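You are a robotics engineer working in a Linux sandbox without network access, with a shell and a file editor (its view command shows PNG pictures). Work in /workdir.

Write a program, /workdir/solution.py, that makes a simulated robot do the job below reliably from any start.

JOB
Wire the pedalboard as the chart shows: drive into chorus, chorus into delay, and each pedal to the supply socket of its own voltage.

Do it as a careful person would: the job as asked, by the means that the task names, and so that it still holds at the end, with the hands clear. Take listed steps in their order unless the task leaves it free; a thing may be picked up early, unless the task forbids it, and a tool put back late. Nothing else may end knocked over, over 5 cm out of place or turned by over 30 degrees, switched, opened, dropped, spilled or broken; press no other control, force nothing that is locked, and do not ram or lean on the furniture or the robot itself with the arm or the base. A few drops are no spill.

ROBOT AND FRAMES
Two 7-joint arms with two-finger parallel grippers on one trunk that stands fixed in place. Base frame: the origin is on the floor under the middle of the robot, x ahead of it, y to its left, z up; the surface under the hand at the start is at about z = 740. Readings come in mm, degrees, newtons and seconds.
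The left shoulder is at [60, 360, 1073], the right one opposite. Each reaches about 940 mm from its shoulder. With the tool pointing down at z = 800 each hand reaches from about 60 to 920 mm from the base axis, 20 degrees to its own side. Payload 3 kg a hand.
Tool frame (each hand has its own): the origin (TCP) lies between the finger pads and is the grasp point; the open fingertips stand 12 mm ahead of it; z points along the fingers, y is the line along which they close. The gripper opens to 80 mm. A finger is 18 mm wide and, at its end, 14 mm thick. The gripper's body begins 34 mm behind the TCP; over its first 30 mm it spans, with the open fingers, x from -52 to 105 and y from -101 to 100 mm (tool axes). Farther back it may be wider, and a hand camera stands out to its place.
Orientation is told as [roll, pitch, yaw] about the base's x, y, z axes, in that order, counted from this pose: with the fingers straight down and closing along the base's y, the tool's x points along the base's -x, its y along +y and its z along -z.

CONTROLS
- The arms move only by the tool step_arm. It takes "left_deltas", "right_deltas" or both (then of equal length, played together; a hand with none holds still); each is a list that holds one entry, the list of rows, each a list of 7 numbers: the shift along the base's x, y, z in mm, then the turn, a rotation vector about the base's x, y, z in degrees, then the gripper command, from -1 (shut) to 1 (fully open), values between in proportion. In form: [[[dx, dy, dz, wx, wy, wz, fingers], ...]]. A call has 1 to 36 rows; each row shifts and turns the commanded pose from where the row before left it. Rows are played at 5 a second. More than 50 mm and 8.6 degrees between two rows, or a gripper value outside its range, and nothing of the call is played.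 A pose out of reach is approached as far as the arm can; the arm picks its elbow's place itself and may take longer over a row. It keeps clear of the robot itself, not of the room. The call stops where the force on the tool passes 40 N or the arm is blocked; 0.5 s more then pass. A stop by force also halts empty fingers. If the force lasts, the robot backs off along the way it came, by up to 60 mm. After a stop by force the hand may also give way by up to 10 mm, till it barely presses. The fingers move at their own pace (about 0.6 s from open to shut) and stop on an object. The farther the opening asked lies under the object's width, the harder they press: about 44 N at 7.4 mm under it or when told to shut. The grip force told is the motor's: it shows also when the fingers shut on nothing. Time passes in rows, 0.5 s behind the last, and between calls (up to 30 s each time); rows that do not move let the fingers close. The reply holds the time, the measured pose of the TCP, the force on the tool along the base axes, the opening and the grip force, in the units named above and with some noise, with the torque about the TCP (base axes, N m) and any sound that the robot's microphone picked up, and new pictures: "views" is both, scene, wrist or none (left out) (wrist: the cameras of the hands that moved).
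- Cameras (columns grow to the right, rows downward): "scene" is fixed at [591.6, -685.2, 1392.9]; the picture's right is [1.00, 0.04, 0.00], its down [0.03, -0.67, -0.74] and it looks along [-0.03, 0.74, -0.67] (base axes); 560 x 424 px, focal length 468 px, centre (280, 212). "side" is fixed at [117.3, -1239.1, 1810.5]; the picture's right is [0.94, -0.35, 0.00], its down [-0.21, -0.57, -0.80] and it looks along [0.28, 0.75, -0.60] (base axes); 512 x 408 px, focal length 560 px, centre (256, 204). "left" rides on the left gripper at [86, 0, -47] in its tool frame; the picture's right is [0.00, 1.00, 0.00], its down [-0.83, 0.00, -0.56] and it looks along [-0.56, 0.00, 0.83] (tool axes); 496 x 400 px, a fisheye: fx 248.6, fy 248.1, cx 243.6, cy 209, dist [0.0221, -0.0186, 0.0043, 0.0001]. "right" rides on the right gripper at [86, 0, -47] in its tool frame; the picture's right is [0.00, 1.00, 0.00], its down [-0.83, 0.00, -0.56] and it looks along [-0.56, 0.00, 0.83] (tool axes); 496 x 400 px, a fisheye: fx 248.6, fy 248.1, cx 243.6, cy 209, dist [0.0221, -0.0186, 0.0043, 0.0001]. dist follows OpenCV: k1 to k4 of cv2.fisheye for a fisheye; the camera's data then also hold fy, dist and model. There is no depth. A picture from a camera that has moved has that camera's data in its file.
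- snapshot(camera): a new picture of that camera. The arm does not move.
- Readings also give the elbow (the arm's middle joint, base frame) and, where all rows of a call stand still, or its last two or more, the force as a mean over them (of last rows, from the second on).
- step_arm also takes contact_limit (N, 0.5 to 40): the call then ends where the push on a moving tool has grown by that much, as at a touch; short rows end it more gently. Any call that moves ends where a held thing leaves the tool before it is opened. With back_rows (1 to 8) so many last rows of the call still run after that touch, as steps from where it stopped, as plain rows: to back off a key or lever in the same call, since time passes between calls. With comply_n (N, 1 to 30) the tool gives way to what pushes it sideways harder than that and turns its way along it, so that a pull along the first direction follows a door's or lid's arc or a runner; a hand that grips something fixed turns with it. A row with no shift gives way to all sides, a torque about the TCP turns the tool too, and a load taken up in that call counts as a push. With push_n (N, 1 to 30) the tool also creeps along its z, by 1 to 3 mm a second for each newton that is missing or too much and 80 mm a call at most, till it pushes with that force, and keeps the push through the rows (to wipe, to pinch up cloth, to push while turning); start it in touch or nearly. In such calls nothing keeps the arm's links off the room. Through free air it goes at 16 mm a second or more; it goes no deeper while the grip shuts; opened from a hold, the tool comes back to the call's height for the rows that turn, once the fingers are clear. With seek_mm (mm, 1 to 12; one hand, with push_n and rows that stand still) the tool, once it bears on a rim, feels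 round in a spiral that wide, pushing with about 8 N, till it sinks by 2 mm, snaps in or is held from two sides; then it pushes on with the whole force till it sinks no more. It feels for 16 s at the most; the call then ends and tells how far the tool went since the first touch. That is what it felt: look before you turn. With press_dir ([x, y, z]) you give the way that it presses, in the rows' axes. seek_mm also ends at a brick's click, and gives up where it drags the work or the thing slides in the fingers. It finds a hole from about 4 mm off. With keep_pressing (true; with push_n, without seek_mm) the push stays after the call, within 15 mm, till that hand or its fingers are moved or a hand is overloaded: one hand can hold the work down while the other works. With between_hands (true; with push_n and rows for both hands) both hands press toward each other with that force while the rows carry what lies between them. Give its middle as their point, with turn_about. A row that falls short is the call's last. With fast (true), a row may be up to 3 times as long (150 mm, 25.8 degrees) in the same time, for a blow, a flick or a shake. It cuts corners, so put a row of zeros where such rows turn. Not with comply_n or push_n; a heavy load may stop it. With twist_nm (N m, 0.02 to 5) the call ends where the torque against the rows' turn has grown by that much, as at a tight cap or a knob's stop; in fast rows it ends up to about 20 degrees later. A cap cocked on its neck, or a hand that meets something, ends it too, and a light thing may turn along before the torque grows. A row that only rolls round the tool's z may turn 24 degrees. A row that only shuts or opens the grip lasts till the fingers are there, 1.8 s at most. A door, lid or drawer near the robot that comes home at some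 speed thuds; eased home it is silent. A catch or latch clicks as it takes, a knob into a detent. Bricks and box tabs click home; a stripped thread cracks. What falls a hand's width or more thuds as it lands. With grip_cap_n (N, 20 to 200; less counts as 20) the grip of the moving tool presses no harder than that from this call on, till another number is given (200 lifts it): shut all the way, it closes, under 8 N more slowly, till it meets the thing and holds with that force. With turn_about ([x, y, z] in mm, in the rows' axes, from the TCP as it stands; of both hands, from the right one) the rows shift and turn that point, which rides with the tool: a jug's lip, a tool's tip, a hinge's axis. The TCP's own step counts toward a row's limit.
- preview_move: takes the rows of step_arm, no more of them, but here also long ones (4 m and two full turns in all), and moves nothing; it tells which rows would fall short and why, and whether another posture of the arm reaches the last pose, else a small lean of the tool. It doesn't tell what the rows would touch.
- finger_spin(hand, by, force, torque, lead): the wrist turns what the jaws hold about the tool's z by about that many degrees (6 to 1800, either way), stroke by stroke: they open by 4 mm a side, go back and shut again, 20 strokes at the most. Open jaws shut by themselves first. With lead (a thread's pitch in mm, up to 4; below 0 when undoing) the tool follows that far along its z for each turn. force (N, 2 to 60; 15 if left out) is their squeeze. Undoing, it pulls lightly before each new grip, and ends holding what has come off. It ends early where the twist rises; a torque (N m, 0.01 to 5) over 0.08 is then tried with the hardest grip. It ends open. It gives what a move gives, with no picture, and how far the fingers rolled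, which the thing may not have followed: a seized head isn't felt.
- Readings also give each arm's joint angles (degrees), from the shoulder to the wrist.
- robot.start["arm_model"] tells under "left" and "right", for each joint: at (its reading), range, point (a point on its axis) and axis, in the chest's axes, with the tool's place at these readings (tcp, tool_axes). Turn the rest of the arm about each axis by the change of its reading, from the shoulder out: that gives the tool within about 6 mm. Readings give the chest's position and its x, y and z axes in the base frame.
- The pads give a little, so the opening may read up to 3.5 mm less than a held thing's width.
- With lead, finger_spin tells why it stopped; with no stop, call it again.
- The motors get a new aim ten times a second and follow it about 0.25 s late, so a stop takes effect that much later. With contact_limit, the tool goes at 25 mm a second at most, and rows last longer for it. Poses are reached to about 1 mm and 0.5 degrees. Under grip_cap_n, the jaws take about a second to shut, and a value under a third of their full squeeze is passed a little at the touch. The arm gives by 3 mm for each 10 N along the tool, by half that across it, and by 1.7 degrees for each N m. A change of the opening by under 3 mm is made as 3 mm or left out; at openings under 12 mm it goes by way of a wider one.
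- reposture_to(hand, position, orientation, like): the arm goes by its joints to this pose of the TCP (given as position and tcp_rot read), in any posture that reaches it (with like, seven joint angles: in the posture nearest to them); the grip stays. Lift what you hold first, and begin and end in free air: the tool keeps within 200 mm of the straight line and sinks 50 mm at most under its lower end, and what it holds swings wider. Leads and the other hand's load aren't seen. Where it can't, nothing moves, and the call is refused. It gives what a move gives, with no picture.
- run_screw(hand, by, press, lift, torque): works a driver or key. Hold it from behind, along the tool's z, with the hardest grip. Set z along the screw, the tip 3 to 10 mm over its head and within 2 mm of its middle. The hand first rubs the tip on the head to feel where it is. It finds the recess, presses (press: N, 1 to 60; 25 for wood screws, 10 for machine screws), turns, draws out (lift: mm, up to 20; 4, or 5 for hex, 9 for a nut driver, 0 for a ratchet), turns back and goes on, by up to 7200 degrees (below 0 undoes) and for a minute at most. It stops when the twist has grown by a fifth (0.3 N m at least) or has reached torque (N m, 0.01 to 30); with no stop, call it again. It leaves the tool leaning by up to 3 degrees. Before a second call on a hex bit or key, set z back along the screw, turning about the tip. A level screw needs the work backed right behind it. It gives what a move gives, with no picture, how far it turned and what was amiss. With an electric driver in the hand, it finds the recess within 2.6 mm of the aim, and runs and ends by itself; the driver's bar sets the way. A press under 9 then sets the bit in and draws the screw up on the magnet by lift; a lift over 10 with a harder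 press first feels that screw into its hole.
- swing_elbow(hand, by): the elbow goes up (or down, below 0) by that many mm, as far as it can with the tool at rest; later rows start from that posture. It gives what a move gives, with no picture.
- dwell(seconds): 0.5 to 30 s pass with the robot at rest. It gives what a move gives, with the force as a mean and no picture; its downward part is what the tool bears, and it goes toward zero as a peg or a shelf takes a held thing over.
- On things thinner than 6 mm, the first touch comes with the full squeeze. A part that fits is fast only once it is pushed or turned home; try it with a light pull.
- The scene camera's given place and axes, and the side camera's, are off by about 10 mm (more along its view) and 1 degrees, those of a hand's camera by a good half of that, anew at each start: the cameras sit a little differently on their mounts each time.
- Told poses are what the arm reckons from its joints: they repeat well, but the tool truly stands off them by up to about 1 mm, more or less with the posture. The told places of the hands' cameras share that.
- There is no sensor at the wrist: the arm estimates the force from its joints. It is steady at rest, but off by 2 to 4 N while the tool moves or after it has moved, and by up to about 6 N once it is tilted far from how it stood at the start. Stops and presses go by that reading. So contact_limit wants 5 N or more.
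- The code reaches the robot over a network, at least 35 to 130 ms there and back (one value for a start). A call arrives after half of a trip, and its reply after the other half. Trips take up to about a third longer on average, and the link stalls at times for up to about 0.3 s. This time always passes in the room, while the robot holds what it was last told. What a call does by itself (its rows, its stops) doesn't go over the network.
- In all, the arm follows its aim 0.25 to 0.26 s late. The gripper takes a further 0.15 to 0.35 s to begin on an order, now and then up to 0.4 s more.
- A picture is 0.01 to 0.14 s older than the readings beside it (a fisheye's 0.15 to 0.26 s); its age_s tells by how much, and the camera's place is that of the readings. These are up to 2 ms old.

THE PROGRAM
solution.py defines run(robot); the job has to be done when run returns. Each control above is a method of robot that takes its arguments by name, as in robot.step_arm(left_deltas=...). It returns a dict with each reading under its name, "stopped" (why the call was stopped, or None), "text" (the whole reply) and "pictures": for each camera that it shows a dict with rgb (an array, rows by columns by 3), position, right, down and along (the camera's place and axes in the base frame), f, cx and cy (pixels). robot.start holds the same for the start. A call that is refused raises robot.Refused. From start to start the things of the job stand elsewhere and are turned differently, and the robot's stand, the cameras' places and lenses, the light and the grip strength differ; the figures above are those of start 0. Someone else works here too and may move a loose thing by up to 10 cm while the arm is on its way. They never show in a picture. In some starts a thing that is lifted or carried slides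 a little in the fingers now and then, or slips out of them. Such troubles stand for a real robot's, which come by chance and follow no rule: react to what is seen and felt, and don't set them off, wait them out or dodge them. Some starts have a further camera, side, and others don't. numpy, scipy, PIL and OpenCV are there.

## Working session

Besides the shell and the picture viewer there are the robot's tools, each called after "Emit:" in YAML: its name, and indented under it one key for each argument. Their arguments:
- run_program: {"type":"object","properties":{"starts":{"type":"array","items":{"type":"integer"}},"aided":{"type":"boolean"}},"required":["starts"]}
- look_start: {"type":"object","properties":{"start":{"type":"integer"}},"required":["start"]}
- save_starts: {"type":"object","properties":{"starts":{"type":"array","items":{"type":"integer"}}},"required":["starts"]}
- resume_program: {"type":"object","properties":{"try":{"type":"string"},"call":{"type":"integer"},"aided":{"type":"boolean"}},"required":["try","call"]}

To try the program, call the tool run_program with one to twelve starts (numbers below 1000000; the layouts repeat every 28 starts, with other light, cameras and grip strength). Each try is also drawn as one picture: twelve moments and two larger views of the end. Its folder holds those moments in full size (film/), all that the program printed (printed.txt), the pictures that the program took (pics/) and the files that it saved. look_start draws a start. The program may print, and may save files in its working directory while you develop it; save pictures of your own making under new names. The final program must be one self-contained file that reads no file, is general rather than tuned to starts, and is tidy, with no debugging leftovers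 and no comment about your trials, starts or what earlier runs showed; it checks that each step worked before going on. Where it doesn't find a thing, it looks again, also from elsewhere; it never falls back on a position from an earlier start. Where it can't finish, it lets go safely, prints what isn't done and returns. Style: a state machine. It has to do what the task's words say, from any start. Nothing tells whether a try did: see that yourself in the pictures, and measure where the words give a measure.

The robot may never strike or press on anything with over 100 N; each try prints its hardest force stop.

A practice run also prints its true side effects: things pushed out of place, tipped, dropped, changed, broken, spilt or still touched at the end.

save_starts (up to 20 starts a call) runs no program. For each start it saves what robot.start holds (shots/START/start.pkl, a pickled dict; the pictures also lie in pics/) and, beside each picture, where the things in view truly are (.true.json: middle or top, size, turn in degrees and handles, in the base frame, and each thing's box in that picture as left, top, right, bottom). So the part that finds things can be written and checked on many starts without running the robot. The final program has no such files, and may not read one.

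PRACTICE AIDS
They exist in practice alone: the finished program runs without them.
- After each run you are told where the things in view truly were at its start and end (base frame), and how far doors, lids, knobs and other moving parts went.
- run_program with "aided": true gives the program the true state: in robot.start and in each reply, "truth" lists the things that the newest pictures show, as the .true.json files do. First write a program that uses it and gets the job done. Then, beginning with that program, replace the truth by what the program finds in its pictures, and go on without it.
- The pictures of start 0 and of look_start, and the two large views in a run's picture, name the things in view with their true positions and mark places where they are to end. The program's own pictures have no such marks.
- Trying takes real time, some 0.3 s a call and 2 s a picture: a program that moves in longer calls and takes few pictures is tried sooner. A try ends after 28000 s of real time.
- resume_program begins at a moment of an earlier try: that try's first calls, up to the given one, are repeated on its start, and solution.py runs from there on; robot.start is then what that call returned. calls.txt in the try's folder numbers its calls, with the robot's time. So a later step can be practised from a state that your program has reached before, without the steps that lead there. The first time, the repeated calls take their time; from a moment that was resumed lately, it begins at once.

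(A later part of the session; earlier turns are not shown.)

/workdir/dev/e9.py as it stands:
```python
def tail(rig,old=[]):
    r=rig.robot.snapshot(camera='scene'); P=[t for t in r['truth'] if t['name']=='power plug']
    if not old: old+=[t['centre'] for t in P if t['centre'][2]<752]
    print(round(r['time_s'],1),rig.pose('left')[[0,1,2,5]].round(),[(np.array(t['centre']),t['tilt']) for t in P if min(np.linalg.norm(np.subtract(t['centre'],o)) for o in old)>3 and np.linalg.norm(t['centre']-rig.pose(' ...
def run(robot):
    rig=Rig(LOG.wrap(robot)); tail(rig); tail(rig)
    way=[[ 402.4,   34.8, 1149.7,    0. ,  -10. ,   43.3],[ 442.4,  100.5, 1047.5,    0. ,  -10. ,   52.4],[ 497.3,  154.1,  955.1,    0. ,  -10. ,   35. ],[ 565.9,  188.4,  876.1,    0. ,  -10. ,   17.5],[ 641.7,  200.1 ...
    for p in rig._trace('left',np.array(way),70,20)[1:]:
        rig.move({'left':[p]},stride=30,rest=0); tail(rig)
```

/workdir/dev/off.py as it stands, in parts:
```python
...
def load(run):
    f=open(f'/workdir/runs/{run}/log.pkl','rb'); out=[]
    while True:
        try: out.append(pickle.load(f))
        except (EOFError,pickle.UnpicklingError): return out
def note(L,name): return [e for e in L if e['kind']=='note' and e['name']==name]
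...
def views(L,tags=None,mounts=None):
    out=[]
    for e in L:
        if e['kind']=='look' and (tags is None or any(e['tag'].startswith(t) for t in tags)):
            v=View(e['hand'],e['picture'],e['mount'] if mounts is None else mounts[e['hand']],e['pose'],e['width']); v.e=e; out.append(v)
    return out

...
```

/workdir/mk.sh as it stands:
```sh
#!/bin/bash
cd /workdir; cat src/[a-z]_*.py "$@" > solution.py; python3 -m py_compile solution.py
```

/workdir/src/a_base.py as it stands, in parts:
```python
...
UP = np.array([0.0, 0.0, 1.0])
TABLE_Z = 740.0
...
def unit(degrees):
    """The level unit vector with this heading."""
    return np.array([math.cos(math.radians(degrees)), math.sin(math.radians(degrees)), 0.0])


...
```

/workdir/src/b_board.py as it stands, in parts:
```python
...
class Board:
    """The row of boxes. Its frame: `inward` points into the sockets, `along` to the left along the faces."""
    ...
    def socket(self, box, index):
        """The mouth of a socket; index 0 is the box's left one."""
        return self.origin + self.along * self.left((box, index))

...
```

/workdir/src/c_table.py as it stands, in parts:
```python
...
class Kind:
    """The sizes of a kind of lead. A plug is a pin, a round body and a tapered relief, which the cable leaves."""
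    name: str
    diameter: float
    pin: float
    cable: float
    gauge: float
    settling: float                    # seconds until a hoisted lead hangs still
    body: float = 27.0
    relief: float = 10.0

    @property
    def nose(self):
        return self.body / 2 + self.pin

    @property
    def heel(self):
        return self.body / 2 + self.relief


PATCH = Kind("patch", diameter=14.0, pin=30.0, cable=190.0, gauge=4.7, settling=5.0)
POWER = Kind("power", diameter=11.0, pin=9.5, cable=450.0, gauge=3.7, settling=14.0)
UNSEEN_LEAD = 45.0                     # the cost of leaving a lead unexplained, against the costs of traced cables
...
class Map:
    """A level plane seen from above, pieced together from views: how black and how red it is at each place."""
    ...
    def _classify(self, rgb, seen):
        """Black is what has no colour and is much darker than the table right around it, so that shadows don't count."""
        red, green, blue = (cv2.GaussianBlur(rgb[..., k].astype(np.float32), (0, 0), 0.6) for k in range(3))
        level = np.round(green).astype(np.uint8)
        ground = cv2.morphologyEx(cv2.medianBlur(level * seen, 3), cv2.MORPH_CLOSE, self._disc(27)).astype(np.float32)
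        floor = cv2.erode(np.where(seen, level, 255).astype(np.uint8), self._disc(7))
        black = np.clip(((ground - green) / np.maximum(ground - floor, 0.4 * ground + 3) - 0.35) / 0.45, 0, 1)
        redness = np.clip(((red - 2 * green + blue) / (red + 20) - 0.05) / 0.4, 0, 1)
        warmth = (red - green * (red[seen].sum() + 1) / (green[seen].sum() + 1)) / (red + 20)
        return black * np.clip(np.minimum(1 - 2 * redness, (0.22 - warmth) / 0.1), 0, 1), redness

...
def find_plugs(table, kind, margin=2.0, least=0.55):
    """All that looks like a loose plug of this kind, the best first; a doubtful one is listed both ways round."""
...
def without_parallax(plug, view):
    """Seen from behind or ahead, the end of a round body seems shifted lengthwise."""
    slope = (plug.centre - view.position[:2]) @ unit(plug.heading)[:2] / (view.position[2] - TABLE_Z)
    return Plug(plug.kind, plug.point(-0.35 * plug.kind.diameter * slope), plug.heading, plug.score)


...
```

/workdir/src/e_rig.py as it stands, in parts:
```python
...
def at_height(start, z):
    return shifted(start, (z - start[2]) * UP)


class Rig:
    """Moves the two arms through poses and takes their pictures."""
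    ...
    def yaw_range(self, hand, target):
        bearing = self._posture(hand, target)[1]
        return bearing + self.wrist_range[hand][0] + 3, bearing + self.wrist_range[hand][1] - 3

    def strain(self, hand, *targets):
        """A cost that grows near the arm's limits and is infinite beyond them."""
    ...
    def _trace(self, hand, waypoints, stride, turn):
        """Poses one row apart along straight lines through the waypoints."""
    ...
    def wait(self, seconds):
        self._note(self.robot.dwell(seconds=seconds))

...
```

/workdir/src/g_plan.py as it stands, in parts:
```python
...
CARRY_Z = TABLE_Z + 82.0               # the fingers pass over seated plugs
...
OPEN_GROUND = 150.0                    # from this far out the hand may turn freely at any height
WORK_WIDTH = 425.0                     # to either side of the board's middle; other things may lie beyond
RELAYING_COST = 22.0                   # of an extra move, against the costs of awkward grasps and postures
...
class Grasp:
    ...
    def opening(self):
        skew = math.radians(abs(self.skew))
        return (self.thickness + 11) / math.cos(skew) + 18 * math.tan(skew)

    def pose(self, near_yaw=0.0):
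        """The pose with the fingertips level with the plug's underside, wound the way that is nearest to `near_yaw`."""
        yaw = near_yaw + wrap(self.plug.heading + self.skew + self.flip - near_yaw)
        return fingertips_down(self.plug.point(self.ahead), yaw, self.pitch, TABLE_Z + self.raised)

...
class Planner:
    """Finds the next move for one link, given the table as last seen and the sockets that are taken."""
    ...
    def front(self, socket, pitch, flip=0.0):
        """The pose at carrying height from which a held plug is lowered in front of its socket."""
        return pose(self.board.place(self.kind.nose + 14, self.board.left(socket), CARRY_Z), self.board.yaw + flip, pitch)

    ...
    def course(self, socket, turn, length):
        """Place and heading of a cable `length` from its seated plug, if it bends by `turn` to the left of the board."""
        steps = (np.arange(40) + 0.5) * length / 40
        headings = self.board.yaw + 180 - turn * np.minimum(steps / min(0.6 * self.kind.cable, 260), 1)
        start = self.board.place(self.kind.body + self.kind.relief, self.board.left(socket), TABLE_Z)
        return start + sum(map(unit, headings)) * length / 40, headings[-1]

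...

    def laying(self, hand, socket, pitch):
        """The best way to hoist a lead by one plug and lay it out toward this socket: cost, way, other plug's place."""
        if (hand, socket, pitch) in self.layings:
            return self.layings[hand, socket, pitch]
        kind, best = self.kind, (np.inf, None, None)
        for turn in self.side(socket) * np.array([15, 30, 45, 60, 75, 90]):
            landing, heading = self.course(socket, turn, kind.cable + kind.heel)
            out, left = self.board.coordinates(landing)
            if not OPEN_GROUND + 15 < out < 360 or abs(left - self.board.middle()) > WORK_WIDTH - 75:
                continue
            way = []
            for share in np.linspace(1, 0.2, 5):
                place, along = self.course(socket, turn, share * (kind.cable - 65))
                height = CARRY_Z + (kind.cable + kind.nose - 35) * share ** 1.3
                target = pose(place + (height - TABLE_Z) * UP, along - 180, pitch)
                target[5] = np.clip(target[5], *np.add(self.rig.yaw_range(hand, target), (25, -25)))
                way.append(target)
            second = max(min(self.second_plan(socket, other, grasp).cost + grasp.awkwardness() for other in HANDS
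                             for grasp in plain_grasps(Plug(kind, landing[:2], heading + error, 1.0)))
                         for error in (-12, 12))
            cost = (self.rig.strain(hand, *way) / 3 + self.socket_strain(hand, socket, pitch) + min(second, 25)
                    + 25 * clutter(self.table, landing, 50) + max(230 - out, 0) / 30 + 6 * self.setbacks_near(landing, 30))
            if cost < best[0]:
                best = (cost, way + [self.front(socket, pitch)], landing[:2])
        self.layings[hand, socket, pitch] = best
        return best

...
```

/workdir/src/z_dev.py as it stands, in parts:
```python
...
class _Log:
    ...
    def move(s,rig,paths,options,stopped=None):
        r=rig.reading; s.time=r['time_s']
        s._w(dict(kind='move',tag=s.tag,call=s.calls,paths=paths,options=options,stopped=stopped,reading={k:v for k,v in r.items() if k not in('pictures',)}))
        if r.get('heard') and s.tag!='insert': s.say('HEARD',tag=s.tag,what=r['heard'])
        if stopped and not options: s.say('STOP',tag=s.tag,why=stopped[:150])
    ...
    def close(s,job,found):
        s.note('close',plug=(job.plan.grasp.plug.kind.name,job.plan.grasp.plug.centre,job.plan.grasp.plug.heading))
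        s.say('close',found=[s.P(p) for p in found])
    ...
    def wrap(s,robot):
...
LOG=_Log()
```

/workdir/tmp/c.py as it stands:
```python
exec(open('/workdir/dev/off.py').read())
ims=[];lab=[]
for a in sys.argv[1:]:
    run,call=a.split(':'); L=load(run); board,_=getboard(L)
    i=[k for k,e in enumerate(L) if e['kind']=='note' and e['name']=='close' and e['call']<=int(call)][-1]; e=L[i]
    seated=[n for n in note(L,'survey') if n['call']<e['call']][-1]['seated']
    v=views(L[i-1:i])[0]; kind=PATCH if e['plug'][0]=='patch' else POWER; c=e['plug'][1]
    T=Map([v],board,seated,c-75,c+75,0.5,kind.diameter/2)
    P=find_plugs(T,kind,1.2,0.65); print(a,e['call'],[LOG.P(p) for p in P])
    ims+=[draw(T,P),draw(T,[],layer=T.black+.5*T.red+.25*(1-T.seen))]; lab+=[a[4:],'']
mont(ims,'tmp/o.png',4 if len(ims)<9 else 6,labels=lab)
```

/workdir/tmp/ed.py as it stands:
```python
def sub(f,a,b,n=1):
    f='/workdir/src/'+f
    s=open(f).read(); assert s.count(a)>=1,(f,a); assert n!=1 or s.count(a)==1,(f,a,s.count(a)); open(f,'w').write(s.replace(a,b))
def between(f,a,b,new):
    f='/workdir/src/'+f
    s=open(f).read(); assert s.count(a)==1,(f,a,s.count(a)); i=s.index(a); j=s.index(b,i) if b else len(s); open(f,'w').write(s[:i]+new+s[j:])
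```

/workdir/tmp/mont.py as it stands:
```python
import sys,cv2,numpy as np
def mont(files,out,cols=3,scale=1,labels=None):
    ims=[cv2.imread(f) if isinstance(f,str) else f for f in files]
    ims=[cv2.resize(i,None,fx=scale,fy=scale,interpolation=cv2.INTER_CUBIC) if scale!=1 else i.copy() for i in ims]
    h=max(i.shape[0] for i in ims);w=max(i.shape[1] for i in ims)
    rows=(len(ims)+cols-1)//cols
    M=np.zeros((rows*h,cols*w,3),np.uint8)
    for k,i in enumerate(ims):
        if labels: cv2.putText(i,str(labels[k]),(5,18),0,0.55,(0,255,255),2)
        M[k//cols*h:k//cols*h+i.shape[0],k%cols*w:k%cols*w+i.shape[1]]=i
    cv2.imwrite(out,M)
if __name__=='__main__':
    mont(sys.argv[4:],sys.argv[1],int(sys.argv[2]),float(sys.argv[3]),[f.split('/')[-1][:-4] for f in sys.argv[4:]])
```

Emit:
resume_program:
  try: "021_start35"
  call: 224
  aided: true

```text
start 35: the program crashed; ended at 433 s after 1 calls; force stops 0; side effects: pb power0 b is still touched; picture: runs/022_start35/film.png
truly, at the start (base frame, mm): patch lead middle [660.0, 99.0, 743.0]; patch plug middle [650.0, 224.0, 747.0], turned -175.0 degrees; patch plug middle [673.0, -27.0, 747.0], turned 5.0 degrees; patch lead middle [646.0, -139.0, 743.0]; patch plug middle [625.0, -15.0, 747.0], turned -170.0 degrees; patch plug middle [669.0, -263.0, 747.0], turned 10.0 degrees; power lead middle [474.0, -41.0, 742.0]; power plug middle [462.0, 205.0, 745.0], turned -177.0 degrees; power plug middle [485.0, -286.0, 745.0], turned -177.0 degrees; power lead middle [565.0, 100.0, 743.0]; power plug middle [593.0, 344.0, 745.0], turned -5.0 degrees; power plug middle [540.0, -144.0, 745.0], turned 178.0 degrees; power lead middle [567.0, -42.0, 744.0]; power plug middle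 [586.0, 200.0, 745.0], turned 172.0 degrees; power plug middle [546.0, -284.0, 745.0], turned -8.0 degrees; switch ring middle [564.0, -456.0, 757.0], turned -90.0 degrees
truly, at the end (base frame, mm): patch lead middle [602.0, 23.0, 769.0]; patch plug middle [677.0, 51.0, 776.0], turned 90.0 degrees; patch plug middle [677.0, -5.0, 776.0], turned 90.0 degrees; patch lead middle [603.0, 141.0, 766.0]; patch plug middle [677.0, 169.0, 776.0], turned 91.0 degrees; patch plug middle [677.0, 113.0, 776.0], turned 80.0 degrees; power lead middle [312.0, -65.0, 1044.0]; power plug middle [307.0, -70.0, 799.0], turned 25.0 degrees; power plug middle [366.0, -30.0, 1251.0], turned 129.0 degrees; power lead middle [521.0, 93.0, 743.0]; power plug middle [568.0, 321.0, 746.0], turned -36.0 degrees; power plug middle [543.0, -149.0, 746.0], turned -171.0 degrees; power lead middle [538.0, -43.0, 743.0]; power plug middle [514.0, 200.0, 746.0], turned 0.0 degrees; power plug middle [546.0, -285.0, 746.0], turned 175.0 degrees; thumb wheel middle [516.0, -456.0, 758.0], turned -90.0 degrees
Traceback (most recent call last):
  File "solution.py", line 1732, in run
    rig=Rig(LOG.wrap(robot)); tail(rig); tail(rig)
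                              ~~~~^^^^^
  File "solution.py", line 1730, in tail
    print(round(r['time_s'],1),rig.pose('left')[[0,1,2,5]].round(),[(np.array(t['centre']),t['tilt']) for t in P if min(np.linalg.norm(np.subtract(t['centre'],o)) for o in old)>3 and np.linalg.norm(t['centre']-rig.pose('left')[:3])>30])
                ~^^^^^^^^^^
KeyError: 'time_s'
```

```bash
cd /workdir && sed -i "s/round(r\['time_s'\],1),//" dev/e9.py && ./mk.sh dev/e9.py
```

```text
(no output)
```

Emit:
resume_program:
  try: "021_start35"
  call: 224
  aided: true

```text
start 35: the program ran to its end; ended at 447 s after 22 calls; force stops 0; side effects: pb power0 is still touched; picture: runs/023_start35/film.png
truly, at the start (base frame, mm): patch lead middle [660.0, 99.0, 743.0]; patch plug middle [650.0, 224.0, 747.0], turned -175.0 degrees; patch plug middle [673.0, -27.0, 747.0], turned 5.0 degrees; patch lead middle [646.0, -139.0, 743.0]; patch plug middle [625.0, -15.0, 747.0], turned -170.0 degrees; patch plug middle [669.0, -263.0, 747.0], turned 10.0 degrees; power lead middle [474.0, -41.0, 742.0]; power plug middle [462.0, 205.0, 745.0], turned -177.0 degrees; power plug middle [485.0, -286.0, 745.0], turned -177.0 degrees; power lead middle [565.0, 100.0, 743.0]; power plug middle [593.0, 344.0, 745.0], turned -5.0 degrees; power plug middle [540.0, -144.0, 745.0], turned 178.0 degrees; power lead middle [567.0, -42.0, 744.0]; power plug middle [586.0, 200.0, 745.0], turned 172.0 degrees; power plug middle [546.0, -284.0, 745.0], turned -8.0 degrees; switch ring middle [564.0, -456.0, 757.0], turned -90.0 degrees
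truly, at the end (base frame, mm): patch lead middle [602.0, 23.0, 769.0]; patch plug middle [677.0, 51.0, 776.0], turned 90.0 degrees; patch plug middle [677.0, -5.0, 776.0], turned 90.0 degrees; patch lead middle [603.0, 141.0, 766.0]; patch plug middle [677.0, 169.0, 776.0], turned 91.0 degrees; patch plug middle [677.0, 113.0, 776.0], turned 80.0 degrees; power lead middle [213.0, -109.0, 743.0]; power plug middle [301.0, -81.0, 746.0], turned 150.0 degrees; power plug middle [334.0, -31.0, 746.0], turned 74.0 degrees; power lead middle [521.0, 93.0, 743.0]; power plug middle [568.0, 321.0, 746.0], turned -36.0 degrees; power plug middle [543.0, -149.0, 746.0], turned -171.0 degrees; power lead middle [538.0, -43.0, 743.0]; power plug middle [514.0, 200.0, 746.0], turned 0.0 degrees; power plug middle [546.0, -285.0, 746.0], turned 175.0 degrees; thumb wheel middle [516.0, -456.0, 758.0], turned -90.0 degrees
[ 363.  -31. 1260.   35.] [(array([307., -70., 799.]), 2)]
[ 363.  -31. 1260.   35.] [(array([307., -70., 799.]), 2)]
[ 383.    1. 1205.   39.] [(array([301., -81., 746.]), 91), (array([334., -31., 746.]), 90)]
[ 402.   35. 1149.   43.] [(array([301., -81., 746.]), 91), (array([334., -31., 746.]), 90)]
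[ 423.   68. 1099.   48.] [(array([301., -81., 746.]), 91), (array([334., -31., 746.]), 90)]
[ 443.  100. 1047.   52.] [(array([301., -81., 746.]), 91), (array([334., -31., 746.]), 90)]
[ 469.  128. 1001.   44.] [(array([301., -81., 746.]), 91), (array([334., -31., 746.]), 90)]
[498. 154. 956.  35.] [(array([301., -81., 746.]), 91), (array([334., -31., 746.]), 90)]
[532. 171. 916.  26.] [(array([301., -81., 746.]), 91), (array([334., -31., 746.]), 90)]
[566. 188. 876.  17.] [(array([301., -81., 746.]), 91), (array([334., -31., 746.]), 90)]
[604. 195. 849.   9.] [(array([301., -81., 746.]), 91), (array([334., -31., 746.]), 90)]
[641. 200. 822.  -0.] [(array([301., -81., 746.]), 92), (array([334., -31., 746.]), 90)]
```

```bash
cd /workdir && sed -i "s/rig=Rig(LOG.wrap(robot));/rig=Rig(LOG.wrap(robot)); rig.opening['left']=0;/" dev/e9.py && ./mk.sh dev/e9.py
```

```text
(no output)
```

Emit:
resume_program:
  try: "021_start35"
  call: 224
  aided: true

```text
start 35: the program ran to its end; ended at 447 s after 22 calls; force stops 0; side effects: pb power0 b is still touched; picture: runs/024_start35/film.png
truly, at the start (base frame, mm): patch lead middle [660.0, 99.0, 743.0]; patch plug middle [650.0, 224.0, 747.0], turned -175.0 degrees; patch plug middle [673.0, -27.0, 747.0], turned 5.0 degrees; patch lead middle [646.0, -139.0, 743.0]; patch plug middle [625.0, -15.0, 747.0], turned -170.0 degrees; patch plug middle [669.0, -263.0, 747.0], turned 10.0 degrees; power lead middle [474.0, -41.0, 742.0]; power plug middle [462.0, 205.0, 745.0], turned -177.0 degrees; power plug middle [485.0, -286.0, 745.0], turned -177.0 degrees; power lead middle [565.0, 100.0, 743.0]; power plug middle [593.0, 344.0, 745.0], turned -5.0 degrees; power plug middle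 [540.0, -144.0, 745.0], turned 178.0 degrees; power lead middle [567.0, -42.0, 744.0]; power plug middle [586.0, 200.0, 745.0], turned 172.0 degrees; power plug middle [546.0, -284.0, 745.0], turned -8.0 degrees; switch ring middle [564.0, -456.0, 757.0], turned -90.0 degrees
truly, at the end (base frame, mm): patch lead middle [602.0, 23.0, 769.0]; patch plug middle [677.0, 51.0, 776.0], turned 90.0 degrees; patch plug middle [677.0, -5.0, 776.0], turned 90.0 degrees; patch lead middle [603.0, 141.0, 766.0]; patch plug middle [677.0, 169.0, 776.0], turned 91.0 degrees; patch plug middle [677.0, 113.0, 776.0], turned 80.0 degrees; power lead middle [476.0, 60.0, 758.0]; power plug middle [344.0, -143.0, 746.0], turned -29.0 degrees; power plug middle [643.0, 200.0, 814.0], turned 95.0 degrees; power lead middle [521.0, 93.0, 743.0]; power plug middle [568.0, 321.0, 746.0], turned -36.0 degrees; power plug middle [543.0, -149.0, 746.0], turned -171.0 degrees; power lead middle [538.0, -43.0, 743.0]; power plug middle [514.0, 200.0, 746.0], turned 0.0 degrees; power plug middle [546.0, -285.0, 746.0], turned 175.0 degrees; thumb wheel middle [516.0, -456.0, 758.0], turned -90.0 degrees
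[ 363.  -31. 1260.   35.] [(array([307., -70., 799.]), 2)]
[ 363.  -31. 1260.   35.] [(array([307., -70., 799.]), 2)]
[ 383.    1. 1205.   39.] [(array([300., -71., 762.]), 20)]
[ 402.   35. 1150.   43.] [(array([289., -61., 752.]), 61)]
[ 423.   68. 1099.   48.] [(array([ 318., -203.,  750.]), 69)]
[ 442.  100. 1048.   52.] [(array([ 306., -236.,  750.]), 69)]
[ 470.  127. 1002.   44.] [(array([ 303., -239.,  750.]), 70)]
[498. 154. 954.  35.] [(array([ 317., -201.,  746.]), 90)]
[532. 172. 916.  26.] [(array([ 318., -197.,  746.]), 90)]
[566. 188. 876.  18.] [(array([ 325., -180.,  746.]), 90)]
[605. 195. 848.   8.] [(array([ 333., -162.,  746.]), 90)]
[641. 200. 823.   0.] [(array([ 344., -143.,  746.]), 90)]
```

```bash
cd /workdir && python3 - <<'E'
exec(open('tmp/ed.py').read())
sub('g_plan.py',"share * (kind.cable - 65))","share * kind.run_up)")
sub('g_plan.py',"share ** 1.3","share ** 0.85")
sub('c_table.py',"    settling: float ","    run_up: float                      # how far from its socket a hoisted lead starts down, so that its tail trails\n    settling: float ")
sub('c_table.py',"settling=5.0","run_up=150.0, settling=5.0"); sub('c_table.py',"settling=14.0","run_up=475.0, settling=14.0")
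E
cat > dev/e9.py <<'E'
def tail(rig,old=[]):
    r=rig.robot.snapshot(camera='scene'); P=[t for t in r['truth'] if t['name']=='power plug']
    if not old: old+=[t['centre'] for t in P if t['centre'][2]<752]
    print(rig.pose('left')[[0,1,2,5]].round(),[(np.array(t['centre']),t['tilt'],t['yaw']) for t in P if min(np.linalg.norm(np.subtract(t['centre'],o)) for o in old)>3 and np.linalg.norm(t['centre']-rig.pose('left')[:3])>30])
def run(robot):
    rig=Rig(LOG.wrap(robot)); rig.opening['left']=0; tail(rig); kind=POWER
    b=Board([680,12,776.5],0,dict(drive=188.5,chorus=70.5,delay=-47.5,supply=-181.5)); s=('drive',1)
    P=Planner(rig,b,None,(POWER,s,('supply',0)),set(),[])
    for turn,stride in ((-60,30),(-60,30),(-60,18),(-75,30),(-90,30),(-75,18)):
        way=[]
        for share in np.linspace(1,.2,5):
            place,along=P.course(s,turn,share*kind.run_up)
            t=pose(place+(CARRY_Z+(kind.cable+kind.nose-35)*share**0.85-TABLE_Z)*UP,along-180,-10)
            t[5]=np.clip(t[5],*np.add(rig.yaw_range('left',t),(25,-25))); way.append(t)
        rig.move({'left':way[:1]},stride=35); rig.wait(14)
        rig.move({'left':way[1:]+[P.front(s,-10)]},stride=stride,rest=4); print(turn,stride,P.course(s,turn,473.5)[0][:2],end=' '); tail(rig)
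E
./mk.sh dev/e9.py
```

```text
(no output)
```

Emit:
resume_program:
  try: "021_start35"
  call: 224
  aided: true

```text
start 35: the program ran to its end; ended at 592 s after 27 calls; force stops 0; side effects: pb power0 b is still touched; picture: runs/025_start35/film.png
truly, at the start (base frame, mm): patch lead middle [660.0, 99.0, 743.0]; patch plug middle [650.0, 224.0, 747.0], turned -175.0 degrees; patch plug middle [673.0, -27.0, 747.0], turned 5.0 degrees; patch lead middle [646.0, -139.0, 743.0]; patch plug middle [625.0, -15.0, 747.0], turned -170.0 degrees; patch plug middle [669.0, -263.0, 747.0], turned 10.0 degrees; power lead middle [474.0, -41.0, 742.0]; power plug middle [462.0, 205.0, 745.0], turned -177.0 degrees; power plug middle [485.0, -286.0, 745.0], turned -177.0 degrees; power lead middle [565.0, 100.0, 743.0]; power plug middle [593.0, 344.0, 745.0], turned -5.0 degrees; power plug middle [540.0, -144.0, 745.0], turned 178.0 degrees; power lead middle [567.0, -42.0, 744.0]; power plug middle [586.0, 200.0, 745.0], turned 172.0 degrees; power plug middle [546.0, -284.0, 745.0], turned -8.0 degrees; switch ring middle [564.0, -456.0, 757.0], turned -90.0 degrees
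truly, at the end (base frame, mm): patch lead middle [602.0, 23.0, 769.0]; patch plug middle [677.0, 51.0, 776.0], turned 90.0 degrees; patch plug middle [677.0, -5.0, 776.0], turned 90.0 degrees; patch lead middle [603.0, 141.0, 766.0]; patch plug middle [677.0, 169.0, 776.0], turned 91.0 degrees; patch plug middle [677.0, 113.0, 776.0], turned 80.0 degrees; power lead middle [489.0, 55.0, 757.0]; power plug middle [378.0, -160.0, 746.0], turned -21.0 degrees; power plug middle [645.0, 201.0, 813.0], turned 93.0 degrees; power lead middle [521.0, 93.0, 743.0]; power plug middle [568.0, 321.0, 746.0], turned -36.0 degrees; power plug middle [543.0, -149.0, 746.0], turned -171.0 degrees; power lead middle [538.0, -43.0, 743.0]; power plug middle [514.0, 200.0, 746.0], turned 3.0 degrees; power plug middle [546.0, -285.0, 746.0], turned 175.0 degrees; thumb wheel middle [516.0, -456.0, 758.0], turned -90.0 degrees
[ 363.  -31. 1260.   35.] [(array([307., -70., 799.]), 2, 25.0)]
-60 30 [ 321.2 -108.5] [643. 201. 822.  -0.] [(array([197.,  66., 710.]), 43, 8.0)]
-60 30 [ 321.2 -108.5] [643. 200. 822.   0.] [(array([196.,  65., 710.]), 42, 8.0)]
-60 18 [ 321.2 -108.5] [642. 201. 822.   0.] [(array([198.,  55., 712.]), 44, 8.0)]
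-75 30 [ 395.9 -153. ] [643. 201. 822.   0.] [(array([ 365., -154.,  746.]), 90, -24.0)]
-90 30 [ 477.4 -178.6] [643. 200. 822.   0.] [(array([ 485., -202.,  746.]), 90, 1.0)]
-75 18 [ 395.9 -153. ] [643. 201. 823.  -0.] [(array([ 378., -160.,  746.]), 90, -21.0)]
```

```bash
cd /workdir && python3 - <<'E'
s=open('dev/e9.py').read()
s=s.replace("((-60,30),(-60,30),(-60,18),(-75,30),(-90,30),(-75,18))","((-60,30),(-75,30))")
s=s[:s.index("        rig.move({'left':way[1:]")]+'''        tail(rig)
        for p in rig._trace('left',way[1:]+[P.front(s,-10)],70,20)[1:]:
            rig.move({'left':[p]},stride=35,rest=0); tail(rig)
'''
open('dev/e10.py','w').write(s)
E
./mk.sh dev/e10.py
```

```text
(no output)
```

Emit:
resume_program:
  try: "021_start35"
  call: 224
  aided: true

```text
start 35: the program ran to its end; ended at 495 s after 51 calls; force stops 0; side effects: pb power0 b is still touched; picture: runs/026_start35/film.png
truly, at the start (base frame, mm): patch lead middle [660.0, 99.0, 743.0]; patch plug middle [650.0, 224.0, 747.0], turned -175.0 degrees; patch plug middle [673.0, -27.0, 747.0], turned 5.0 degrees; patch lead middle [646.0, -139.0, 743.0]; patch plug middle [625.0, -15.0, 747.0], turned -170.0 degrees; patch plug middle [669.0, -263.0, 747.0], turned 10.0 degrees; power lead middle [474.0, -41.0, 742.0]; power plug middle [462.0, 205.0, 745.0], turned -177.0 degrees; power plug middle [485.0, -286.0, 745.0], turned -177.0 degrees; power lead middle [565.0, 100.0, 743.0]; power plug middle [593.0, 344.0, 745.0], turned -5.0 degrees; power plug middle [540.0, -144.0, 745.0], turned 178.0 degrees; power lead middle [567.0, -42.0, 744.0]; power plug middle [586.0, 200.0, 745.0], turned 172.0 degrees; power plug middle [546.0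, -284.0, 745.0], turned -8.0 degrees; switch ring middle [564.0, -456.0, 757.0], turned -90.0 degrees
truly, at the end (base frame, mm): patch lead middle [602.0, 23.0, 769.0]; patch plug middle [677.0, 51.0, 776.0], turned 90.0 degrees; patch plug middle [677.0, -5.0, 776.0], turned 90.0 degrees; patch lead middle [603.0, 141.0, 766.0]; patch plug middle [677.0, 169.0, 776.0], turned 91.0 degrees; patch plug middle [677.0, 113.0, 776.0], turned 80.0 degrees; power lead middle [485.0, 57.0, 757.0]; power plug middle [364.0, -153.0, 746.0], turned -25.0 degrees; power plug middle [645.0, 202.0, 812.0], turned 93.0 degrees; power lead middle [521.0, 93.0, 743.0]; power plug middle [568.0, 321.0, 746.0], turned -36.0 degrees; power plug middle [543.0, -149.0, 746.0], turned -171.0 degrees; power lead middle [538.0, -43.0, 743.0]; power plug middle [514.0, 200.0, 746.0], turned 0.0 degrees; power plug middle [546.0, -285.0, 746.0], turned 175.0 degrees; thumb wheel middle [516.0, -456.0, 758.0], turned -90.0 degrees
[ 363.  -31. 1260.   35.] [(array([307., -70., 799.]), 2, 25.0)]
[ 320. -110. 1260.   27.] [(array([ 268., -130.,  798.]), 4, 16.0)]
[ 344.  -69. 1222.   31.] [(array([ 277., -115.,  763.]), 4, 20.0)]
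[ 367.  -27. 1184.   36.] [(array([ 264., -109.,  758.]), 40, 33.0)]
[ 392.   13. 1145.   41.] [(array([ 275., -102.,  750.]), 69, -1.0)]
[ 416.   55. 1106.   46.] [(array([ 218., -121.,  704.]), 16, 32.0)]
[ 443.   94. 1064.   45.] [(array([212.,  15., 658.]), 5, 20.0)]
[ 471.  131. 1022.   44.] [(array([209.,  16., 647.]), 5, 12.0)]
[511. 156. 979.  32.] [(array([205.,  16., 649.]), 7, 0.0)]
[550. 183. 934.  22.] [(array([202.,  22., 660.]), 12, -1.0)]
[581. 188. 896.  14.] [(array([198.,  29., 671.]), 17, 5.0)]
[612. 194. 859.   7.] [(array([197.,  39., 689.]), 26, 14.0)]
[643. 200. 822.  -0.] [(array([198.,  49., 715.]), 47, 9.0)]
[ 397. -154. 1258.   32.] [(array([ 353., -183.,  796.]), 5, 21.0)]
[ 408. -109. 1222.   35.] [(array([ 346., -147.,  763.]), 7, 20.0)]
[ 420.  -62. 1184.   39.] [(array([ 333., -146.,  758.]), 42, 35.0)]
[ 432.  -16. 1145.   42.] [(array([ 338., -132.,  750.]), 69, 21.0)]
[ 445.   28. 1106.   47.] [(array([ 322., -256.,  750.]), 69, 12.0)]
[ 462.   73. 1065.   50.] [(array([ 326., -250.,  750.]), 69, 21.0)]
[ 481.  116. 1022.   54.] [(array([ 334., -227.,  746.]), 90, -18.0)]
[516. 148. 980.  41.] [(array([ 340., -210.,  746.]), 90, -19.0)]
[552. 178. 933.  27.] [(array([ 350., -186.,  746.]), 90, -19.0)]
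[582. 185. 897.  18.] [(array([ 353., -178.,  746.]), 90, -21.0)]
[613. 193. 858.   9.] [(array([ 356., -168.,  746.]), 90, -23.0)]
[642. 201. 822.  -0.] [(array([ 364., -153.,  746.]), 90, -25.0)]
```

```bash
cd /workdir && python3 - <<'E'
exec(open('tmp/ed.py').read())
sub('c_table.py',"    run_up: float                      # how far from its socket a hoisted lead starts down, so that its tail trails\n","")
sub('c_table.py',"run_up=150.0, ",""); sub('c_table.py',"run_up=475.0, ","")
between('g_plan.py',"            way = []\n            for share","            second = max(","            way = self.laying_way(hand, socket, turn, pitch)\n")
sub('g_plan.py',"    def laying(self, hand","""    def laying_way(self, hand, socket, turn, pitch):
        \"\"\"From where the lead hangs free down to its socket. A cable is stiff, so the hand arcs about the other plug.\"\"\"
        kind, way = self.kind, []
        length = kind.cable + kind.heel
        radius = math.hypot(length, CARRY_Z - TABLE_Z)
        for lean in np.linspace(math.asin(HANG_BEHIND / radius), math.asin(length / radius), 6, endpoint=False):
            place, along = self.course(socket, turn, length - radius * math.sin(lean))
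            target = pose(place + radius * math.cos(lean) * UP, along - 180, pitch)
            target[5] = np.clip(target[5], *np.add(self.rig.yaw_range(hand, target), (25, -25)))
            way.append(target)
        way[0][:2] = (self.course(socket, turn, length)[0] + HANG_BEHIND * unit(way[0][5]))[:2]
        return [at_height(way[0], CARRY_Z + kind.cable + kind.nose - 35)] + way

    def laying(self, hand""")
sub('g_plan.py',"WORK_WIDTH = 425.0 ","HANG_BEHIND = 72.0                     # a hoisted lead's other plug hangs so far behind the hand\nWORK_WIDTH = 425.0 ")
sub('g_plan.py',"self.rig.strain(hand, *way) / 3","self.rig.strain(hand, *way) / 4")
s=open('dev/e9.py').read()
s=s.replace("((-60,30),(-60,30),(-60,18),(-75,30),(-90,30),(-75,18))","((-60,30),(-60,30),(-60,18),(-75,30),(-90,30),(-52,30))")
s=s[:s.index("        way=[]")]+"        way=P.laying_way('left',s,turn,-10)\n"+s[s.index("        rig.move({'left':way[:1]"):]
open('dev/e9.py','w').write(s)
E
./mk.sh dev/e9.py
```

```text
(no output)
```

Emit:
resume_program:
  try: "021_start35"
  call: 224
  aided: true

```text
start 35: the program ran to its end; ended at 588 s after 26 calls; force stops 0; side effects: pb power0 b is still touched; picture: runs/027_start35/film.png
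truly, at the start (base frame, mm): patch lead middle [660.0, 99.0, 743.0]; patch plug middle [650.0, 224.0, 747.0], turned -175.0 degrees; patch plug middle [673.0, -27.0, 747.0], turned 5.0 degrees; patch lead middle [646.0, -139.0, 743.0]; patch plug middle [625.0, -15.0, 747.0], turned -170.0 degrees; patch plug middle [669.0, -263.0, 747.0], turned 10.0 degrees; power lead middle [474.0, -41.0, 742.0]; power plug middle [462.0, 205.0, 745.0], turned -177.0 degrees; power plug middle [485.0, -286.0, 745.0], turned -177.0 degrees; power lead middle [565.0, 100.0, 743.0]; power plug middle [593.0, 344.0, 745.0], turned -5.0 degrees; power plug middle [540.0, -144.0, 745.0], turned 178.0 degrees; power lead middle [567.0, -42.0, 744.0]; power plug middle [586.0, 200.0, 745.0], turned 172.0 degrees; power plug middle [546.0, -284.0, 745.0], turned -8.0 degrees; switch ring middle [564.0, -456.0, 757.0], turned -90.0 degrees
truly, at the end (base frame, mm): patch lead middle [602.0, 23.0, 769.0]; patch plug middle [677.0, 51.0, 776.0], turned 90.0 degrees; patch plug middle [677.0, -5.0, 776.0], turned 90.0 degrees; patch lead middle [603.0, 141.0, 766.0]; patch plug middle [677.0, 169.0, 776.0], turned 91.0 degrees; patch plug middle [677.0, 113.0, 776.0], turned 80.0 degrees; power lead middle [453.0, 107.0, 756.0]; power plug middle [284.0, -63.0, 746.0], turned -42.0 degrees; power plug middle [645.0, 201.0, 813.0], turned 98.0 degrees; power lead middle [521.0, 93.0, 743.0]; power plug middle [568.0, 321.0, 746.0], turned -36.0 degrees; power plug middle [543.0, -149.0, 746.0], turned -171.0 degrees; power lead middle [538.0, -43.0, 743.0]; power plug middle [514.0, 200.0, 746.0], turned 0.0 degrees; power plug middle [546.0, -285.0, 746.0], turned 175.0 degrees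; thumb wheel middle [516.0, -456.0, 758.0], turned -90.0 degrees
[ 363.  -31. 1260.   35.] [(array([307., -70., 799.]), 2, 25.0)]
-60 30 [ 321.2 -108.5] [643. 201. 823.  -0.] [(array([ 306., -104.,  746.]), 90, -37.0)]
-60 30 [ 321.2 -108.5] [644. 200. 822.   0.] [(array([336., -76., 746.]), 90, -23.0)]
-60 18 [ 321.2 -108.5] [642. 201. 823.   0.] [(array([338., -76., 746.]), 90, -22.0)]
-75 30 [ 395.9 -153. ] [643. 200. 823.   0.] [(array([ 404., -118.,  746.]), 90, -7.0)]
-90 30 [ 477.4 -178.6] [644. 201. 822.   0.] [(array([ 485., -157.,  746.]), 90, 2.0)]
-52 30 [285.8 -77.9] [643. 200. 822.   0.] [(array([284., -63., 746.]), 90, -42.0)]
```

```bash
cd /workdir && A=$(for s in runs/021*; do awk -v s=${s:5} '/gaps/{exit} /PLAN/&&/180\)/{f=1} /close/&&f{print s":"$1;f=0}' $s/log.txt; done); python3 tmp/c.py $A
```

```text
021_start28:198 198 ['309,124@104:0.80', '310,118@-87:0.67']
021_start29:200 200 ['410,-151@-84:0.92', '410,-143@93:0.73']
021_start32:195 195 ['393,-77@-155:0.84', '396,-75@23:0.70']
021_start32:235 235 ['460,122@100:0.88', '461,115@-90:0.69']
021_start45:232 232 ['400,160@99:0.87', '401,154@-91:0.69']
021_start46:212 212 ['391,-126@-102:0.92', '394,-117@72:0.76']
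```

View /workdir/tmp/o.png

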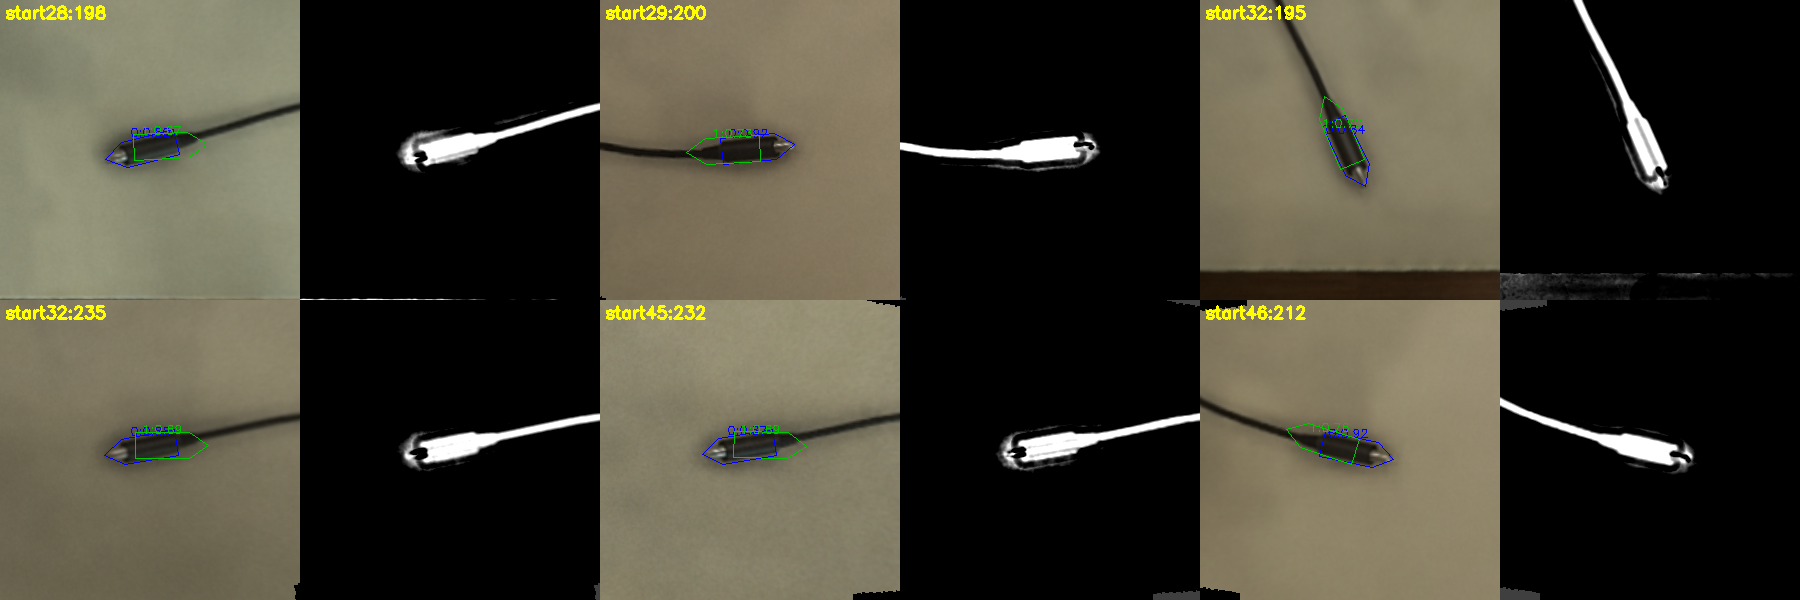

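```bash
cd /workdir && sed -i 's/astype(np.uint8), self._disc(7))$/astype(np.uint8), self._disc(FL if self.step < 1 else 7))/' src/c_table.py && cat > tmp/a11.py <<'E'
exec(open('/workdir/dev/off.py').read())
if not os.path.exists('tmp/close.pkl'):
  S=[]
  for run in sorted(glob.glob('runs/021*')+glob.glob('runs/018*')):
    L=load(run[5:]); b=note(L,'board')[0]['board']
    for i,e in enumerate(L):
        if e['tag']=='check_sockets': break
        if e['kind']=='note' and e['name']=='survey': seated=e['seated']
        if e['kind']=='look' and e['tag']=='approach' and L[i+1]['plug'][0]=='power':
            S.append((e,b,seated,L[i+1]['plug'],run[5:]))
  pickle.dump(S,open('tmp/close.pkl','wb'))
S=pickle.load(open('tmp/close.pkl','rb'))
for FL in eval(sys.argv[1]):
    R={}
    for e,b,seated,(_,c,h),run in S:
        v=views([e])[0]; T=Map([v],Board(b['origin'],b['yaw'],b['offsets']),seated,c-45,c+45,0.5,5.5)
        F=[p for p in (without_parallax(p,v) for p in find_plugs(T,POWER,1.2,0.6)) if np.linalg.norm(p.centre-c)<14]
        tr=min([t for t in e['truth'] if t['name']=='power plug'],key=lambda t:np.linalg.norm(t['centre'][:2]-c))
        real=np.linalg.norm(tr['centre'][:2]-c)<16
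        if not real: R.setdefault('false',[]).append([F[0].score if F else 0]); continue
        G=[p for p in F if abs(wrap(p.heading-h))<40]
        if not G: R.setdefault('miss',[]).append([F[0].score if F else 0]); continue
        p=G[0]; d=p.centre-tr['centre'][:2]
        R.setdefault(abs(wrap(e['pose'][5]-h))>90,[]).append([d@unit(p.heading)[:2],d@unit(p.heading+90)[:2],100*p.score,100*(p.score-max([q.score for q in F if q is not p],default=0.6))])
    for k,v in R.items():
        v=np.array(v); print(FL,k,len(v),*((v.mean(0),v.std(0),np.abs(v[:,:2]).max(0),np.sort(v[:,2])[:8]) if v.shape[1]>1 else (v[:,0]*100,)))
E
time python3 tmp/a11.py 7,15,25
```

```text
7 False 173 [ 0.1  0.1 95.  29.8] [ 1.3  1.   6.1 10.3] [7.2 7.5] [64.1 68.6 69.8 70.2 70.7 73.2 75.5 75.5]
7 false 8 [ 0.   0.   0.   0.   0.  81.1 78.7 80.4]
7 True 6 [ 0.9  0.2 87.  16.3] [1.2 0.4 4.2 2.2] [2.8 0.7] [79.8 83.9 87.1 87.8 91.5 92. ]
7 miss 1 [0]
15 False 172 [-0.   0.2 94.8 32.6] [1.  1.  5.9 9. ] [5.1 7.6] [65.3 70.2 70.6 71.2 72.6 72.9 76.3 85. ]
15 false 8 [ 0.   0.   0.   0.   0.  76.8  0.  75.5]
15 True 6 [ 1.2  0.1 91.4 30.2] [1.1 0.4 4.5 6.8] [2.5 0.6] [82.7 89.3 91.9 93.1 95.2 96.1]
15 miss 2 [0 0]
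25 False 172 [ 0.   0.2 94.  31.8] [1.  1.  6.1 9.1] [6.3 7.7] [67.9 69.6 70.  70.7 71.7 71.9 78.2 83.3]
25 false 8 [ 0.   0.   0.   0.   0.  76.4  0.  75.5]
25 True 6 [ 1.4  0.1 90.5 29.4] [1.2 0.4 4.8 6.9] [2.8 0.7] [81.6 89.1 90.2 90.7 95.2 96.4]
25 miss 2 [0 0]
real	1m0.635s
user	0m39.673s
sys	0m21.011s
```

```bash
cd /workdir; ls; ls src tmp dev old; wc -l src/*; cat mk.sh; cat tmp/ed.py
```

```text
__pycache__
dev
mk.sh
old
pics
runs
shots
solution.py
src
start0
tmp
dev:
e1.py
e10.py
e2.py
e3.py
e4.py
e5.py
e6.py
e7.py
e8.py
e9.py
geo0.py
layouts.py
lib0.py
off.py
x.py

old:
src01
v017
v018

src:
a_base.py
b_board.py
c_table.py
d_held.py
e_rig.py
f_survey.py
g_plan.py
h_job.py
z_dev.py

tmp:
a.png
a1.py
a10.py
a11.py
a2.py
a3.py
a4.py
a5.py
a6.py
a7.py
a8.py
a9.py
b.png
c.py
close.pkl
ed.py
g.py
h1.py
held.pkl
held2.pkl
l.sh
m.py
mont.py
mp.pkl
o.png
p
r.py
s.py
sc0.png
sc1.png
sc2.png
t1.py
t10.py
t11.py
t12.py
t13.py
t14.py
t2.py
t3.py
t4.py
t5.py
t6.py
t7.py
t8.py
t9.py
vb.pkl
  111 src/a_base.py
  214 src/b_board.py
  336 src/c_table.py
   37 src/d_held.py
  170 src/e_rig.py
   86 src/f_survey.py
  323 src/g_plan.py
  390 src/h_job.py
   67 src/z_dev.py
 1734 total
#!/bin/bash
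cd /workdir; cat src/[a-z]_*.py "$@" > solution.py; python3 -m py_compile solution.py
def sub(f,a,b,n=1):
    f='/workdir/src/'+f
    s=open(f).read(); assert s.count(a)>=1,(f,a); assert n!=1 or s.count(a)==1,(f,a,s.count(a)); open(f,'w').write(s.replace(a,b))
def between(f,a,b,new):
    f='/workdir/src/'+f
    s=open(f).read(); assert s.count(a)==1,(f,a,s.count(a)); i=s.index(a); j=s.index(b,i) if b else len(s); open(f,'w').write(s[:i]+new+s[j:])
```

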